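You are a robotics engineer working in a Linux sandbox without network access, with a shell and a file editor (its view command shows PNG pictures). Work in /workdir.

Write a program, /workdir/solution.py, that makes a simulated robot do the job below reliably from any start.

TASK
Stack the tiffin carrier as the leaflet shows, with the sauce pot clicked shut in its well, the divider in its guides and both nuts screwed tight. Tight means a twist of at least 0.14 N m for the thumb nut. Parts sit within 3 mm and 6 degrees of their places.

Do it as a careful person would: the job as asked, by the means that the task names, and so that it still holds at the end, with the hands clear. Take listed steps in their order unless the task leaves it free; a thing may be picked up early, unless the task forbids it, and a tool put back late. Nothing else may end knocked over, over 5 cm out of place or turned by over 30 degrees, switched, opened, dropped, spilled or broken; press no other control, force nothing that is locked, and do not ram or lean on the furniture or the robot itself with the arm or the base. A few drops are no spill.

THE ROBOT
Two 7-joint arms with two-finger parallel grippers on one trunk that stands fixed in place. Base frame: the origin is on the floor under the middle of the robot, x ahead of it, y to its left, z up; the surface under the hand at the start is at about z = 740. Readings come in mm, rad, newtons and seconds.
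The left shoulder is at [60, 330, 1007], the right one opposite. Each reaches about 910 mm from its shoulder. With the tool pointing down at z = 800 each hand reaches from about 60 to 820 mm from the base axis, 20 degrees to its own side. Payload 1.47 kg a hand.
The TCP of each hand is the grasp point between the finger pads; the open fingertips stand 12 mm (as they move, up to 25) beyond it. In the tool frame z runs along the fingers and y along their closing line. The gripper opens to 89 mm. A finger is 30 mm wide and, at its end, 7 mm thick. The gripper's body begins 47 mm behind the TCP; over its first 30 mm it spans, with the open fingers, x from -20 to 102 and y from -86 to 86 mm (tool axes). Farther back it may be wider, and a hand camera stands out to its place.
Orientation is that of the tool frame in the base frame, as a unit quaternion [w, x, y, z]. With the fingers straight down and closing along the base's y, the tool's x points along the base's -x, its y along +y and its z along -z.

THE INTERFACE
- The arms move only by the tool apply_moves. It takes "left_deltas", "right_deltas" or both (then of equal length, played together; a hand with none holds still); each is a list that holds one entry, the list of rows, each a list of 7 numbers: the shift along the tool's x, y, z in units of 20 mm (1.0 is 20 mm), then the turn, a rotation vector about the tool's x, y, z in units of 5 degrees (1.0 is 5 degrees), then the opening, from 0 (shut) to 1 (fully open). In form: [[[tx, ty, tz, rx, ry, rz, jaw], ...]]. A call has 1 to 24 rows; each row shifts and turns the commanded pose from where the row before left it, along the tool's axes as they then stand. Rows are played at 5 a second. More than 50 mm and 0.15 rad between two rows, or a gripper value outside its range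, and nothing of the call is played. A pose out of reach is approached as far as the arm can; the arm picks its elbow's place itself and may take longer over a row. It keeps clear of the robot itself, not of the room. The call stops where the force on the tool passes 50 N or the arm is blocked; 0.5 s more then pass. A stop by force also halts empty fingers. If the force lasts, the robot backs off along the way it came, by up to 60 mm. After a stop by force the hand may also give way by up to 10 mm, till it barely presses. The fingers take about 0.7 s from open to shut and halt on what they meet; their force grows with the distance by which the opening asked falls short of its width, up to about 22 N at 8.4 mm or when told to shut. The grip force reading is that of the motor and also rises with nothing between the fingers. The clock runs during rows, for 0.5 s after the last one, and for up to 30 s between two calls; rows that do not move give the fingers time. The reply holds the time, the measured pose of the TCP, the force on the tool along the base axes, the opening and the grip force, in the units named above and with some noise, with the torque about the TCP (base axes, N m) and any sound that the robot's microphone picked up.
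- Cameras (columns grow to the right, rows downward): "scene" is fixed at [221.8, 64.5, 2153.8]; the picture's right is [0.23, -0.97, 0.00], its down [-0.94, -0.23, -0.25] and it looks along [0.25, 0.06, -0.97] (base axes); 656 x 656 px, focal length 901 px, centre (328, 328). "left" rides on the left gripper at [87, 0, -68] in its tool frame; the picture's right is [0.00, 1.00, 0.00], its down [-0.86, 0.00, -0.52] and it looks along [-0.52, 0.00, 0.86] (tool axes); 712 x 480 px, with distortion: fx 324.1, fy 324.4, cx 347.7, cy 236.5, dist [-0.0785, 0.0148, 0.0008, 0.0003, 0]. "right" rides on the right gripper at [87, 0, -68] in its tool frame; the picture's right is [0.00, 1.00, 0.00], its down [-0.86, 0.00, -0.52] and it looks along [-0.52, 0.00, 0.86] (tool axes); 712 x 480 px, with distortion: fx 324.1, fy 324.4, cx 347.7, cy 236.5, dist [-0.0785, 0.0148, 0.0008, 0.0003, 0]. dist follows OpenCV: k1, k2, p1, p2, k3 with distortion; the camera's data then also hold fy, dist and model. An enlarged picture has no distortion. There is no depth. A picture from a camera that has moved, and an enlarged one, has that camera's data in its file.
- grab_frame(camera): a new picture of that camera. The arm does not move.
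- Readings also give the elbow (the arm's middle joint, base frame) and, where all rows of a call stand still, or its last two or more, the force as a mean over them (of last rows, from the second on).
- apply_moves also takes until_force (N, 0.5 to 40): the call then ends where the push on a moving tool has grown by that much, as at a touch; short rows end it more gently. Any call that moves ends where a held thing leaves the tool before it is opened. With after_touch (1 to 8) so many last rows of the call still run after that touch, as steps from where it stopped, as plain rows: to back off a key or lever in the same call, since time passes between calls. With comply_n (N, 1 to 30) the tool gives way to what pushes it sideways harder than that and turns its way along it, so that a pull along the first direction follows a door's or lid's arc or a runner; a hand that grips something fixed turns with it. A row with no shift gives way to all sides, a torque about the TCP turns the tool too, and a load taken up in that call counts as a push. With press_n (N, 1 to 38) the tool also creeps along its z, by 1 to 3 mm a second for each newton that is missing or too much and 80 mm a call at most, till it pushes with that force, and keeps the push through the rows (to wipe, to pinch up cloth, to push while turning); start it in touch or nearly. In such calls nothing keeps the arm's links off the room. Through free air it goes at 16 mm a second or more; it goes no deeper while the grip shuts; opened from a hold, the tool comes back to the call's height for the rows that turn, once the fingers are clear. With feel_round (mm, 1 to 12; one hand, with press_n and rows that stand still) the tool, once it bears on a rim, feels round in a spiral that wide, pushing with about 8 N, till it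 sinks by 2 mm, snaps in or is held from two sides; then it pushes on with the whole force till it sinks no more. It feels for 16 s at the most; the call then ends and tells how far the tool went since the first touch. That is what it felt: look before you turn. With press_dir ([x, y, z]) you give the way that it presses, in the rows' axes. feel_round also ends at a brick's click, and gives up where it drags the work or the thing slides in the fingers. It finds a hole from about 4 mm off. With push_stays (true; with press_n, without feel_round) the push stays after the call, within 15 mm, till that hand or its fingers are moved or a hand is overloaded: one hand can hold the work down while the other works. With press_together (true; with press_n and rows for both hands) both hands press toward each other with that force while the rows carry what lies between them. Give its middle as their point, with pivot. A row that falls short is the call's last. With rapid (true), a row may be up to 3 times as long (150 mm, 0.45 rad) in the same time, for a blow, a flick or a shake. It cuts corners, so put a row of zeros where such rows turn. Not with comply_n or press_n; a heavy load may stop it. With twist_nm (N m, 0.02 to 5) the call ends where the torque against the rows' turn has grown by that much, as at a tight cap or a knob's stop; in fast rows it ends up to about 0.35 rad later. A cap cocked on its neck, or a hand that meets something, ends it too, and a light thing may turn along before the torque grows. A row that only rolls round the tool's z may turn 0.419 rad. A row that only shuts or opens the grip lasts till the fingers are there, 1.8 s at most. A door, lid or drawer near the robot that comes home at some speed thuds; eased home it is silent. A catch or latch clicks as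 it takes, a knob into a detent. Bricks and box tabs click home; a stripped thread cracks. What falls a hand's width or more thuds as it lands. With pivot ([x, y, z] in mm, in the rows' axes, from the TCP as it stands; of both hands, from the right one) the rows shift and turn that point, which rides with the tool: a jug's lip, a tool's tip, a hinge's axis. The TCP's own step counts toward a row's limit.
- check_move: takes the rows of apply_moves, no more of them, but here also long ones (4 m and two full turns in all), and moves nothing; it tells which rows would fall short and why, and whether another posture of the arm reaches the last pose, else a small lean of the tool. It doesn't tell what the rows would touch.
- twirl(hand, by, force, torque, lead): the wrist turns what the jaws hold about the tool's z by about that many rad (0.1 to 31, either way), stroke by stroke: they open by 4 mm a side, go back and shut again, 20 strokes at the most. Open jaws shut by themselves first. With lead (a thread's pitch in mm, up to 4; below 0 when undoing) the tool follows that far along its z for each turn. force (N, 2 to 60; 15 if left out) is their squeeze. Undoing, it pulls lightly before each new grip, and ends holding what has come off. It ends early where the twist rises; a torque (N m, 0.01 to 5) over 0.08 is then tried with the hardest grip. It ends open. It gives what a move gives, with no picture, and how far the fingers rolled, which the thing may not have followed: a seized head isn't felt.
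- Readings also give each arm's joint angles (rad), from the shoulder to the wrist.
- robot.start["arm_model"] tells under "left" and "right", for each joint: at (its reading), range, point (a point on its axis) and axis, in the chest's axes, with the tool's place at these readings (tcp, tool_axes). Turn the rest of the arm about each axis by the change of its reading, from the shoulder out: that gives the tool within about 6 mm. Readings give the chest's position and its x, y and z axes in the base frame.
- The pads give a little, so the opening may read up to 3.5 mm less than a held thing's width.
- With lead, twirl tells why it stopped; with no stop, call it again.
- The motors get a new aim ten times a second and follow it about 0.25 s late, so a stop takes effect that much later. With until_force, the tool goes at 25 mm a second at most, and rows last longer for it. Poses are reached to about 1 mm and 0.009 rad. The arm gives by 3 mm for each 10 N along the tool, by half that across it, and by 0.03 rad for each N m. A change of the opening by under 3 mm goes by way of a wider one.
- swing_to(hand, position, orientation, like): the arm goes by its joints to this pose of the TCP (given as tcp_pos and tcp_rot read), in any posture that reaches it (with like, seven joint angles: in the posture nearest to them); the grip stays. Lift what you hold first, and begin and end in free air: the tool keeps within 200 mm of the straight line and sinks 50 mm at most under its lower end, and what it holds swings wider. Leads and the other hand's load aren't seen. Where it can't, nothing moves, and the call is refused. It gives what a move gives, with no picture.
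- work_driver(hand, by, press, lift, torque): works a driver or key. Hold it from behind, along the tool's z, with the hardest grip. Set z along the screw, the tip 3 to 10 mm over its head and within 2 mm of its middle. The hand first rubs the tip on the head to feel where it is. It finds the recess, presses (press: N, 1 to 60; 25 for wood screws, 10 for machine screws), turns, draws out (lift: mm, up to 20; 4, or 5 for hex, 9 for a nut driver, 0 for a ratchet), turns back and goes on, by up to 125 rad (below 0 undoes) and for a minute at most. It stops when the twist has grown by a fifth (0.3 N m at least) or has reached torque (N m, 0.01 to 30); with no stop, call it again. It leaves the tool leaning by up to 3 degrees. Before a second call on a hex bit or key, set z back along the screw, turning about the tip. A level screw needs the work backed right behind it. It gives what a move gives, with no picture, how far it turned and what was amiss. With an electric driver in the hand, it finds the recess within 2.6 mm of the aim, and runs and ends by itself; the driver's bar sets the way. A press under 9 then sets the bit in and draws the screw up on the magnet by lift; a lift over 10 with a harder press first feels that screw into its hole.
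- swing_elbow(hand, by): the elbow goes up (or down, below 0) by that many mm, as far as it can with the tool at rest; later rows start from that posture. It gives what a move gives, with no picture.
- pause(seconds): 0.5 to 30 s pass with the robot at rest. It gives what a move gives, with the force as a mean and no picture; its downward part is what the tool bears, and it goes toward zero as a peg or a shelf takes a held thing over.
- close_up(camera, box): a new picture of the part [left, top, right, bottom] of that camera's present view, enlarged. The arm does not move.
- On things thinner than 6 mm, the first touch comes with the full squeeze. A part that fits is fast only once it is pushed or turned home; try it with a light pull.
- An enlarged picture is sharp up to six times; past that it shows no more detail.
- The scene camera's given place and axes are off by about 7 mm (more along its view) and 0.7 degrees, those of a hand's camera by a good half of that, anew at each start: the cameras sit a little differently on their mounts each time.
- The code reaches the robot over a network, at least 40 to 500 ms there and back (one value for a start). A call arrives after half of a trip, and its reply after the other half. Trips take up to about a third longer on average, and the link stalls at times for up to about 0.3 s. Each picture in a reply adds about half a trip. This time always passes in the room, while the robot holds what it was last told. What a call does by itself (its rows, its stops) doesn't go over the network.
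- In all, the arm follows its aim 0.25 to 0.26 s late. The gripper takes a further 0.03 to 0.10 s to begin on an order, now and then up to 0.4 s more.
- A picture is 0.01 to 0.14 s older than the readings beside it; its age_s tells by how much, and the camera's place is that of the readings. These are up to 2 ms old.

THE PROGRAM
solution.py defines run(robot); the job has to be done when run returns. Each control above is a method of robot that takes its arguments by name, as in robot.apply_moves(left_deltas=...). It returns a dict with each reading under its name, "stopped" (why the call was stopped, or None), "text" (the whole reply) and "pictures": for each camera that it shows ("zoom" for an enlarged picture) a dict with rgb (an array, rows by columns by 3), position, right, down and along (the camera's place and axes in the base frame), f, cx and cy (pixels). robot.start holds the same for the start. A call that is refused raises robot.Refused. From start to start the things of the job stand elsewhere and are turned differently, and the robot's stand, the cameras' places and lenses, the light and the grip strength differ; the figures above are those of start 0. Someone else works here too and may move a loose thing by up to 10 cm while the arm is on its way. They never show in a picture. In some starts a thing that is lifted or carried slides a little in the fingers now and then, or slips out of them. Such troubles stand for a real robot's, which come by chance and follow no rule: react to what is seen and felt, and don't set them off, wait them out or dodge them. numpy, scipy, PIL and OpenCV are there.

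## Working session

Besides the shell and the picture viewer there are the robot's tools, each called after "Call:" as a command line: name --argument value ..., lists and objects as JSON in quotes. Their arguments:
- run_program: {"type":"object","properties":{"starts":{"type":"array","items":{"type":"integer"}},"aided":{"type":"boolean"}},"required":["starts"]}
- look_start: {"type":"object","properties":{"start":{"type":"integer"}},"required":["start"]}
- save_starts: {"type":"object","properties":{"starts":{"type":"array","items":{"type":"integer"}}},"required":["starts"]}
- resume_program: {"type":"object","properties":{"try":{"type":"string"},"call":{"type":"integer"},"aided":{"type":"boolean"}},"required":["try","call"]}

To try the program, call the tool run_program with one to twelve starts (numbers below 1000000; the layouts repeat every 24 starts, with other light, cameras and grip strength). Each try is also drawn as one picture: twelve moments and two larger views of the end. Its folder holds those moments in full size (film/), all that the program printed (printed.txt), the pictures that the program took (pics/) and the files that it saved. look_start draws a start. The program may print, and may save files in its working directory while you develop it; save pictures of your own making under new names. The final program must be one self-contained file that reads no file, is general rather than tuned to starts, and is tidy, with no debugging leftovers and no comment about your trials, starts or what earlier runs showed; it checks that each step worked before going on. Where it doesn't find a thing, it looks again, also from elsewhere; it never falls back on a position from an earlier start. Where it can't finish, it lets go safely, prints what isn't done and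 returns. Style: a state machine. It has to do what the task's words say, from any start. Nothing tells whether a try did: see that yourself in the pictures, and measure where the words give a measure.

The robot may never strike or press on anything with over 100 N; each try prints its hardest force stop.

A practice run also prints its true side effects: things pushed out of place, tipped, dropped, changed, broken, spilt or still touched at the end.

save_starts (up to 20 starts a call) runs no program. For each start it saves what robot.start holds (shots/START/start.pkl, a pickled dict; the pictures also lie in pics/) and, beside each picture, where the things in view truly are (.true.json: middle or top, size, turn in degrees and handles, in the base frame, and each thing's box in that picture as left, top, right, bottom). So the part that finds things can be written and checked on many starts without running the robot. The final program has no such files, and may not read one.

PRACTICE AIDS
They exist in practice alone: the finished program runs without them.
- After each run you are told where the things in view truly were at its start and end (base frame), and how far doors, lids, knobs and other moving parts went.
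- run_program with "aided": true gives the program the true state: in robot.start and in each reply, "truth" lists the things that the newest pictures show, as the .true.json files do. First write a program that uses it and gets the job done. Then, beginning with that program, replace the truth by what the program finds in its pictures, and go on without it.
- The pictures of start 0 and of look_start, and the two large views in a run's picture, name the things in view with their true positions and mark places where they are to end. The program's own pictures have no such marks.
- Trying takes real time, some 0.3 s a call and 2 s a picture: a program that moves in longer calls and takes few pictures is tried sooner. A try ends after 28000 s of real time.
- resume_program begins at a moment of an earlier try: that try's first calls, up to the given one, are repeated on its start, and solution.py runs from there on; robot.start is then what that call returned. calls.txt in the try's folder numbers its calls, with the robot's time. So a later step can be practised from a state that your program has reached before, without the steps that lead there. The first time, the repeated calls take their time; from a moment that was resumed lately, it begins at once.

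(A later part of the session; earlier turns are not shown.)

Call:
run_program --starts '[0,3,7,14,111]' --aided true

```text
start 0: the program ran to its end; ended at 305 s after 186 calls; force stops 0; side effects: pressed on hall wall with the arm or base; picture: runs/027_start0/film.png
truly, at the start (base frame, mm): tiffin frame middle [605.0, 175.0, 832.0], turned -86.0 degrees; green tiffin tin middle [427.0, 404.0, 762.0], turned -100.0 degrees; yellow tiffin tin middle [774.0, 336.0, 762.0], turned -87.0 degrees; pink tiffin tin middle [547.0, -111.0, 762.0], turned -106.0 degrees; divider middle [715.0, 97.0, 761.0], turned -91.0 degrees; sauce pot middle [785.0, 88.0, 752.0], turned -12.0 degrees; tiffin lid middle [715.0, -46.0, 752.0], turned -97.0 degrees; tiffin handle middle [766.0, -169.0, 761.0], turned 16.0 degrees; sauce pot stopper middle [471.0, 110.0, 747.0], turned 154.0 degrees; thumb nut middle [534.0, 293.0, 748.0], turned -172.0 degrees; thumb nut middle [596.0, 349.0, 748.0], turned -76.0 degrees; pink hood middle [560.0, -255.0, 763.0], turned -90.0 degrees; teal hood middle [645.0, -255.0, 763.0], turned -90.0 degrees; divider holder middle [715.0, 97.0, 748.0], turned -91.0 degrees; pink collar middle [560.0, -340.0, 749.0], turned -90.0 degrees; yellow hood middle [730.0, -255.0, 763.0], turned -90.0 degrees
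truly, at the end (base frame, mm): tiffin frame middle [605.0, 175.0, 832.0], turned -86.0 degrees; green tiffin tin middle [427.0, 404.0, 762.0], turned -100.0 degrees; yellow tiffin tin middle [774.0, 336.0, 762.0], turned -87.0 degrees; pink tiffin tin middle [547.0, -111.0, 762.0], turned -106.0 degrees; divider middle [715.0, 97.0, 761.0], turned -91.0 degrees; sauce pot middle [785.0, 88.0, 752.0], turned -12.0 degrees; tiffin lid middle [715.0, -46.0, 752.0], turned -97.0 degrees; tiffin handle middle [766.0, -169.0, 761.0], turned 16.0 degrees; sauce pot stopper middle [471.0, 110.0, 747.0], turned 154.0 degrees; thumb nut middle [534.0, 293.0, 748.0], turned -172.0 degrees; thumb nut middle [400.0, 220.0, 752.0], turned 161.0 degrees; pink baby bottle middle [560.0, -425.0, 796.0], turned -90.0 degrees; pink collar middle [560.0, -340.0, 749.0], turned -90.0 degrees
ped in row 3 (left hand): the arm was blocked (forearm on something outside); the commanded pose is now the measured one
recover the left hand was stopped: stopped in row 3 (left hand): the arm was blocked (forearm on something outside); the commanded pose is now the measured one
!! END nut GIVE_UP

start 3: the program ran to its end; ended at 307 s after 205 calls; force stops 0; side effects: none; picture: runs/027_start3/film.png
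truly, at the start (base frame, mm): tiffin frame middle [614.0, 142.0, 832.0], turned -103.0 degrees; green tiffin tin middle [599.0, 359.0, 762.0], turned -91.0 degrees; yellow tiffin tin middle [742.0, 349.0, 762.0], turned 84.0 degrees; pink tiffin tin middle [427.0, -111.0, 762.0], turned -70.0 degrees; divider middle [744.0, 185.0, 761.0], turned -76.0 degrees; sauce pot middle [481.0, 286.0, 752.0], turned -169.0 degrees; tiffin lid middle [677.0, -64.0, 752.0], turned -57.0 degrees; tiffin handle middle [846.0, -211.0, 761.0], turned 63.0 degrees; sauce pot stopper middle [427.0, 26.0, 747.0], turned 23.0 degrees; thumb nut middle [421.0, 229.0, 748.0], turned -63.0 degrees; thumb nut middle [407.0, 167.0, 748.0], turned 179.0 degrees; pink hood middle [560.0, -255.0, 763.0], turned -90.0 degrees; teal hood middle [645.0, -255.0, 763.0], turned -90.0 degrees; pink collar middle [560.0, -340.0, 749.0], turned -90.0 degrees; yellow hood middle [730.0, -255.0, 763.0], turned -90.0 degrees; teal collar middle [645.0, -340.0, 749.0], turned -90.0 degrees
truly, at the end (base frame, mm): tiffin frame middle [614.0, 142.0, 832.0], turned -103.0 degrees; green tiffin tin middle [599.0, 359.0, 762.0], turned -91.0 degrees; yellow tiffin tin middle [742.0, 349.0, 762.0], turned 84.0 degrees; pink tiffin tin middle [427.0, -111.0, 762.0], turned -70.0 degrees; divider middle [744.0, 185.0, 761.0], turned -76.0 degrees; sauce pot middle [481.0, 286.0, 752.0], turned -169.0 degrees; tiffin lid middle [677.0, -64.0, 752.0], turned -57.0 degrees; tiffin handle middle [846.0, -211.0, 761.0], turned 63.0 degrees; sauce pot stopper middle [427.0, 26.0, 747.0], turned 23.0 degrees; thumb nut middle [400.0, 360.0, 752.0], turned -120.0 degrees; thumb nut middle [407.0, 167.0, 748.0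], turned 179.0 degrees; divider holder middle [744.0, 185.0, 748.0], turned -76.0 degrees; pink baby bottle middle [560.0, -425.0, 796.0], turned -90.0 degrees; pink collar middle [560.0, -340.0, 749.0], turned -90.0 degrees
~~~~~^^^^^^^^^^^^^^^^^
  File "solution.py", line 1289, in glide
    raise Trouble(f'the {self.side} hand was stopped: {stop}')
<run_path>.Trouble: the left hand was stopped: stopped in row 2 (left hand): the arm was blocked (forearm on something outside); the commanded pose is now the measured one

ped in row 2 (left hand): the arm was blocked (forearm on something outside); the commanded pose is now the measured one
recover the left hand was stopped: stopped in row 2 (left hand): the arm was blocked (forearm on something outside); the commanded pose is now the measured one
!! END nut GIVE_UP

start 7: the program ran to its end; ended at 388 s after 251 calls; force stops 0; side effects: tiffin nut is still touched; picture: runs/027_start7/film.png
truly, at the start (base frame, mm): tiffin frame middle [622.0, 235.0, 832.0], turned 89.0 degrees; green tiffin tin middle [507.0, 461.0, 762.0], turned 177.0 degrees; yellow tiffin tin middle [763.0, 450.0, 762.0], turned 73.0 degrees; pink tiffin tin middle [445.0, -53.0, 762.0], turned -8.0 degrees; divider middle [726.0, 251.0, 761.0], turned -98.0 degrees; sauce pot middle [489.0, 248.0, 752.0], turned 78.0 degrees; tiffin lid middle [646.0, 5.0, 752.0], turned 62.0 degrees; tiffin handle middle [802.0, -147.0, 761.0], turned 5.0 degrees; sauce pot stopper middle [750.0, 128.0, 747.0], turned 46.0 degrees; thumb nut middle [392.0, 229.0, 748.0], turned -106.0 degrees; thumb nut middle [426.0, 141.0, 748.0], turned -170.0 degrees; pink hood middle [560.0, -205.0, 763.0], turned -90.0 degrees; teal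 hood middle [645.0, -205.0, 763.0], turned -90.0 degrees; divider holder middle [726.0, 251.0, 748.0], turned -98.0 degrees; yellow hood middle [730.0, -205.0, 763.0], turned -90.0 degrees; pink collar middle [560.0, -290.0, 749.0], turned -90.0 degrees
truly, at the end (base frame, mm): tiffin frame middle [622.0, 235.0, 832.0], turned 89.0 degrees; green tiffin tin middle [507.0, 461.0, 762.0], turned 177.0 degrees; yellow tiffin tin middle [763.0, 450.0, 762.0], turned 73.0 degrees; pink tiffin tin middle [445.0, -53.0, 762.0], turned -8.0 degrees; divider middle [726.0, 251.0, 761.0], turned -98.0 degrees; sauce pot middle [489.0, 248.0, 752.0], turned 78.0 degrees; tiffin lid middle [646.0, 5.0, 752.0], turned 62.0 degrees; tiffin handle middle [802.0, -147.0, 761.0], turned 5.0 degrees; sauce pot stopper middle [750.0, 128.0, 747.0], turned 46.0 degrees; thumb nut middle [503.0, 176.0, 1073.0], turned -4.0 degrees; thumb nut middle [426.0, 141.0, 748.0], turned -170.0 degrees; pink baby bottle middle [560.0, -375.0, 796.0], turned -90.0 degrees; divider holder middle [726.0, 251.0, 748.0], turned -98.0 degrees
                    orientation=np.roll(Rotation.from_matrix(tool[:3, :3]).as_quat(), 1).tolist())
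  File "solution.py", line 1232, in call
    raise NoWay(f'the {self.side} arm refused a move: {refusal}') from None
<run_path>.NoWay: the left arm refused a move: it found no way there; nothing moved

ng outside); the commanded pose is now the measured one
set_down the left arm refused a move: it found no way there; nothing moved
set_down the left arm refused a move: it found no way there; nothing moved
set_down the left arm refused a move: it found no way there; nothing moved
!! END nut GIVE_UP

start 14: the program ran to its end; ended at 274 s after 180 calls; force stops 0; side effects: none; picture: runs/027_start14/film.png
truly, at the start (base frame, mm): tiffin frame middle [609.0, 136.0, 832.0], turned -93.0 degrees; green tiffin tin middle [457.0, 351.0, 762.0], turned 9.0 degrees; yellow tiffin tin middle [756.0, 362.0, 762.0], turned -98.0 degrees; pink tiffin tin middle [528.0, -60.0, 762.0], turned 158.0 degrees; divider middle [754.0, 86.0, 761.0], turned -64.0 degrees; sauce pot middle [638.0, 277.0, 752.0], turned 50.0 degrees; tiffin lid middle [712.0, -45.0, 752.0], turned -179.0 degrees; tiffin handle middle [801.0, -186.0, 761.0], turned -3.0 degrees; sauce pot stopper middle [502.0, -182.0, 747.0], turned -10.0 degrees; thumb nut middle [443.0, 65.0, 748.0], turned 36.0 degrees; thumb nut middle [494.0, 131.0, 748.0], turned -78.0 degrees; pink hood middle [560.0, -255.0, 763.0], turned -90.0 degrees; teal hood middle [645.0, -255.0, 763.0], turned -90.0 degrees; pink collar middle [560.0, -340.0, 749.0], turned -90.0 degrees; pink baby bottle middle [560.0, -425.0, 796.0], turned -90.0 degrees; teal collar middle [645.0, -340.0, 749.0], turned -90.0 degrees
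truly, at the end (base frame, mm): tiffin frame middle [609.0, 136.0, 832.0], turned -93.0 degrees; green tiffin tin middle [457.0, 351.0, 762.0], turned 9.0 degrees; yellow tiffin tin middle [756.0, 362.0, 762.0], turned -98.0 degrees; pink tiffin tin middle [528.0, -60.0, 762.0], turned 158.0 degrees; divider middle [754.0, 86.0, 761.0], turned -64.0 degrees; sauce pot middle [638.0, 277.0, 752.0], turned 50.0 degrees; tiffin lid middle [712.0, -45.0, 752.0], turned -179.0 degrees; tiffin handle middle [801.0, -186.0, 761.0], turned -3.0 degrees; sauce pot stopper middle [502.0, -182.0, 747.0], turned -10.0 degrees; thumb nut middle [440.0, 60.0, 748.0], turned 125.0 degrees; thumb nut middle [494.0, 131.0, 748.0], turned -78.0 degrees; pink baby bottle middle [560.0, -425.0, 796.0], turned -90.0 degrees; pink collar middle [560.0, -340.0, 749.0], turned -90.0 degrees
 90 tilt 0 true ([443.0, 65.0, 748.0], 36.0, 0)
!!  pick nut est [433.9  65.2 752.5] yaw -70 tilt 90 true ([426.0, 62.0, 752.0], -70.0, 90)
!! slid nut SET_DOWN [-0.1  0.   1. ] [ 0.1 -4.6  0.2]
!!  pick nut est [440.2  59.6 740. ] yaw 90 tilt 0 true ([440.0, 60.0, 748.0], 125.0, 0)
!! END nut PICK

start 111: the program ran to its end; ended at 470 s after 270 calls; force stops 0; side effects: none; picture: runs/027_start111/film.png
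truly, at the start (base frame, mm): tiffin frame middle [628.0, 163.0, 832.0], turned -91.0 degrees; green tiffin tin middle [570.0, 350.0, 762.0], turned -90.0 degrees; yellow tiffin tin middle [758.0, 357.0, 762.0], turned -94.0 degrees; pink tiffin tin middle [434.0, 2.0, 762.0], turned 146.0 degrees; divider middle [784.0, 160.0, 761.0], turned -77.0 degrees; sauce pot middle [436.0, 288.0, 752.0], turned -167.0 degrees; tiffin lid middle [681.0, -16.0, 752.0], turned -12.0 degrees; tiffin handle middle [723.0, -176.0, 761.0], turned -16.0 degrees; sauce pot stopper middle [437.0, 210.0, 747.0], turned 147.0 degrees; thumb nut middle [517.0, 217.0, 748.0], turned -74.0 degrees; thumb nut middle [656.0, 283.0, 748.0], turned -173.0 degrees; pink hood middle [560.0, -255.0, 763.0], turned -90.0 degrees; teal hood middle [645.0, -255.0, 763.0], turned -90.0 degrees; pink collar middle [560.0, -340.0, 749.0], turned -90.0 degrees; yellow hood middle [730.0, -255.0, 763.0], turned -90.0 degrees; teal collar middle [645.0, -340.0, 749.0], turned -90.0 degrees
truly, at the end (base frame, mm): tiffin frame middle [628.0, 163.0, 832.0], turned -91.0 degrees; green tiffin tin middle [570.0, 350.0, 762.0], turned -90.0 degrees; yellow tiffin tin middle [758.0, 357.0, 762.0], turned -94.0 degrees; pink tiffin tin middle [434.0, 2.0, 762.0], turned 146.0 degrees; divider middle [784.0, 160.0, 761.0], turned -77.0 degrees; sauce pot middle [436.0, 288.0, 752.0], turned -167.0 degrees; tiffin lid middle [681.0, -16.0, 752.0], turned -12.0 degrees; tiffin handle middle [460.0, -161.0, 761.0], turned -15.0 degrees; sauce pot stopper middle [437.0, 210.0, 747.0], turned 147.0 degrees; thumb nut middle [381.0, -80.0, 748.0], turned -114.0 degrees; thumb nut middle [656.0, 283.0, 748.0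], turned -173.0 degrees; pink collar middle [560.0, -340.0, 749.0], turned -90.0 degrees
!  pick nut est [ 591.2 -113.9  752.5] yaw -74 tilt 90 true ([583.0, -116.0, 753.0], 106.0, 90)
!!  pick nut est [ 562.3 -107.8  752.5] yaw -163 tilt 90 true ([560.0, -100.0, 753.0], 16.0, 90)
!!  pick nut est [380.4 -79.7 740. ] yaw 90 tilt 0 true ([381.0, -80.0, 748.0], -114.0, 0)
!! END nut PICK
```

```bash
cd /workdir; for s in 0 3 7 14 111; do echo "== $s"; awk '/^  #[0-9]+/{n=$1} /^!!|^ PICK/{print n,substr($0,1,170)}' runs/027_start$s/out.txt | uniq -f1 | head -24; done
```

```text
== 0
#103 !!  found handle est [ 766.5 -169.2  740. ] yaw 15 tilt 0 true ([766.0, -169.0, 761.0], 16.0, 0)
#103 !! no pick
#109 !!  found nut est [595.9 349.5 740. ] yaw 90 tilt 0 true ([596.0, 349.0, 748.0], -76.0, 0)
#109  PICK left lean 20 skew 0 at [596.44 349.82 775.77] heading 30 gap 23.8 relay [595.95 349.53]
#136 !!  found nut est [414.6 252.6 752.5] yaw -37 tilt 90 true ([409.0, 245.0, 753.0], -36.0, 90)
#136  PICK left lean 90 skew 0 at [407.34 242.97 767.66] heading 53 gap 36.7 relay [414.57 252.55]
#158 !! TROUBLE state_find_part the left hand was stopped: stopped in row 2 (left hand): the arm was blocked (forearm on something outside); the commanded pose is now the meas
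#161 !! TROUBLE state_recover the left hand was stopped: stopped in row 2 (left hand): the arm was blocked (forearm on something outside); the commanded pose is now the measur
#164 !! TROUBLE state_recover the left hand was stopped: stopped in row 3 (left hand): the arm was blocked (forearm on something outside); the commanded pose is now the measur
#167 !! TROUBLE state_recover the left hand was stopped: stopped in row 2 (left hand): the arm was blocked (forearm on something outside); the commanded pose is now the measur
#179 !! TROUBLE state_recover the left hand was stopped: stopped in row 3 (left hand): the arm was blocked (forearm on something outside); the commanded pose is now the measur
#182 !! END nut GIVE_UP
== 3
#122 !!  found handle est [ 846.7 -211.1  740. ] yaw 64 tilt 0 true ([846.0, -211.0, 761.0], 63.0, 0)
#122 !! no pick
#130 !!  found nut est [421.6 229.  740. ] yaw 90 tilt 0 true ([421.0, 229.0, 748.0], -63.0, 0)
#130  PICK left lean 20 skew 0 at [421.62 228.47 775.77] heading -90 gap 15.9 relay [421.62 229.05]
#156 !!  found nut est [405.8 393.8 752.5] yaw -23 tilt 90 true ([403.0, 386.0, 752.0], 157.0, 90)
#156  PICK left lean 90 skew 0 at [402.58 385.94 767.8 ] heading -23 gap 36.8 relay [405.85 393.78]
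#177 !! exp trouble the left hand was stopped: stopped in row 3 (left hand): the arm was blocked (forearm on something outside); the commanded pose is now the measured one
#180 !! TROUBLE state_recover the left hand was stopped: stopped in row 2 (left hand): the arm was blocked (forearm on something outside); the commanded pose is now the measur
#195 !! TROUBLE state_recover the left hand was stopped: stopped in row 2 (left hand): the arm was blocked; the commanded pose is now the measured one
#198 !! TROUBLE state_recover the left hand was stopped: stopped in row 2 (left hand): the arm was blocked (forearm on something outside); the commanded pose is now the measur
#204 !! END nut GIVE_UP
== 7
#118 !!  found handle est [ 802.  -146.3  740. ] yaw 5 tilt 0 true ([802.0, -147.0, 761.0], 5.0, 0)
#118 !! no pick
#126 !!  found nut est [392.1 230.  740. ] yaw 90 tilt 0 true ([392.0, 229.0, 748.0], -106.0, 0)
#126  PICK left lean 20 skew 0 at [392.54 230.41 775.77] heading 45 gap 16.9 relay [392.13 230.  ]
#152 !!  found nut est [413.1 370.1 752.5] yaw -14 tilt 90 true ([412.0, 362.0, 753.0], 167.0, 90)
#152  PICK left lean 90 skew 0 at [410.32 358.43 767.66] heading 76 gap 36.7 relay [413.13 370.09]
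#182 !!  pick nut est [394.6 332.6 752.5] yaw 160 tilt 90 true ([398.0, 340.0, 753.0], -20.0, 90)
#182  PICK left lean 90 skew 0 at [398.6  343.95 767.66] heading 70 gap 36.7 relay [401.53 331.64]
#212 !!  pick nut est [404.3 332.4 752.5] yaw -169 tilt 90 true ([403.0, 341.0, 753.0], 11.0, 90)
#212  PICK left lean 64 skew 0 at [399.4  358.   770.69] heading 101 gap 8.6 relay [400. 340.]
#225 !! TROUBLE state_set_down the left hand was stopped: stopped in row 4 (left hand): the arm was blocked; the commanded pose is now the measured one
#228 !! TROUBLE state_recover the left hand was stopped: stopped in row 2 (left hand): the arm was blocked; the commanded pose is now the measured one
#234 !! TROUBLE state_recover the left hand was stopped: stopped in row 2 (left hand): the arm was blocked (forearm on something outside); the commanded pose is now the measur
#237 !! TROUBLE state_recover the left hand was stopped: stopped in row 2 (left hand): the arm was blocked; the commanded pose is now the measured one
#239 !! TROUBLE state_recover the left hand was stopped: stopped in row 2 (left hand): the arm was blocked (forearm on something outside); the commanded pose is now the measur
#243 !! TROUBLE state_set_down the left arm refused a move: it found no way there; nothing moved
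#249 !! END nut GIVE_UP
== 14
#107 !!  found handle est [ 800.9 -185.6  740. ] yaw 177 tilt 0 true ([801.0, -186.0, 761.0], -3.0, 0)
#107 !! no pick
#116 !!  found nut est [442.7  65.4 740. ] yaw 90 tilt 0 true ([443.0, 65.0, 748.0], 36.0, 0)
#116  PICK left lean 20 skew 0 at [442.71  65.96 775.77] heading 90 gap 21.5 relay [442.71  65.39]
#149 !!  pick nut est [433.9  65.2 752.5] yaw -70 tilt 90 true ([426.0, 62.0, 752.0], -70.0, 90)
#149  PICK left lean 64 skew 0 at [409.4   56.3  770.69] heading -160 gap 42.3 relay [440.  60.]
#166 !! slid nut SET_DOWN [-0.1  0.   1. ] [ 0.1 -4.6  0.2]
#178 !!  pick nut est [440.2  59.6 740. ] yaw 90 tilt 0 true ([440.0, 60.0, 748.0], 125.0, 0)
#178 !! END nut PICK
== 111
#109 !!  found handle est [ 722.6 -176.3  740. ] yaw 164 tilt 0 true ([723.0, -176.0, 761.0], -16.0, 0)
#109  PICK right lean 20 skew 0 at [ 723.12 -174.6   780.3 ] heading -106 gap 13.3 relay [ 722.64 -176.32]
#121 !! TROUBLE state_pick the handle does not sit in the fingers as planned
#121 !! exp trouble the handle does not sit in the fingers as planned
#140 !!  pick handle est [ 721.4 -175.9  740. ] yaw 164 tilt 0 true ([722.0, -176.0, 761.0], -16.0, 0)
#140  PICK right lean 0 skew 0 at [ 721.38 -175.86  776.27] heading 74 gap 29.2 relay [ 460. -160.]
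#170 !!  pick handle est [ 459.6 -160.3  740. ] yaw 165 tilt 0 true ([460.0, -160.0, 761.0], -15.0, 0)
#170 !! END handle PICK
#176 !!  found nut est [517.1 217.1 740. ] yaw 45 tilt 0 true ([517.0, 217.0, 748.0], -74.0, 0)
#176  PICK left lean 20 skew 0 at [516.72 216.67 775.77] heading -135 gap 14.1 relay [517.12 217.08]
#207 !!  pick nut est [ 591.2 -113.9  752.5] yaw -74 tilt 90 true ([583.0, -116.0, 753.0], 106.0, 90)
#207  PICK left lean 90 skew 0 at [ 579.71 -117.27  767.66] heading 16 gap 29.7 relay [ 562.4  -108.15]
#237 !!  pick nut est [ 562.3 -107.8  752.5] yaw -163 tilt 90 true ([560.0, -100.0, 753.0], 16.0, 90)
#237  PICK left lean 64 skew 0 at [554.81 -82.85 770.69] heading 107 gap -5.0 relay [380. -80.]
#268 !!  pick nut est [380.4 -79.7 740. ] yaw 90 tilt 0 true ([381.0, -80.0, 748.0], -114.0, 0)
#268 !! END nut PICK
```

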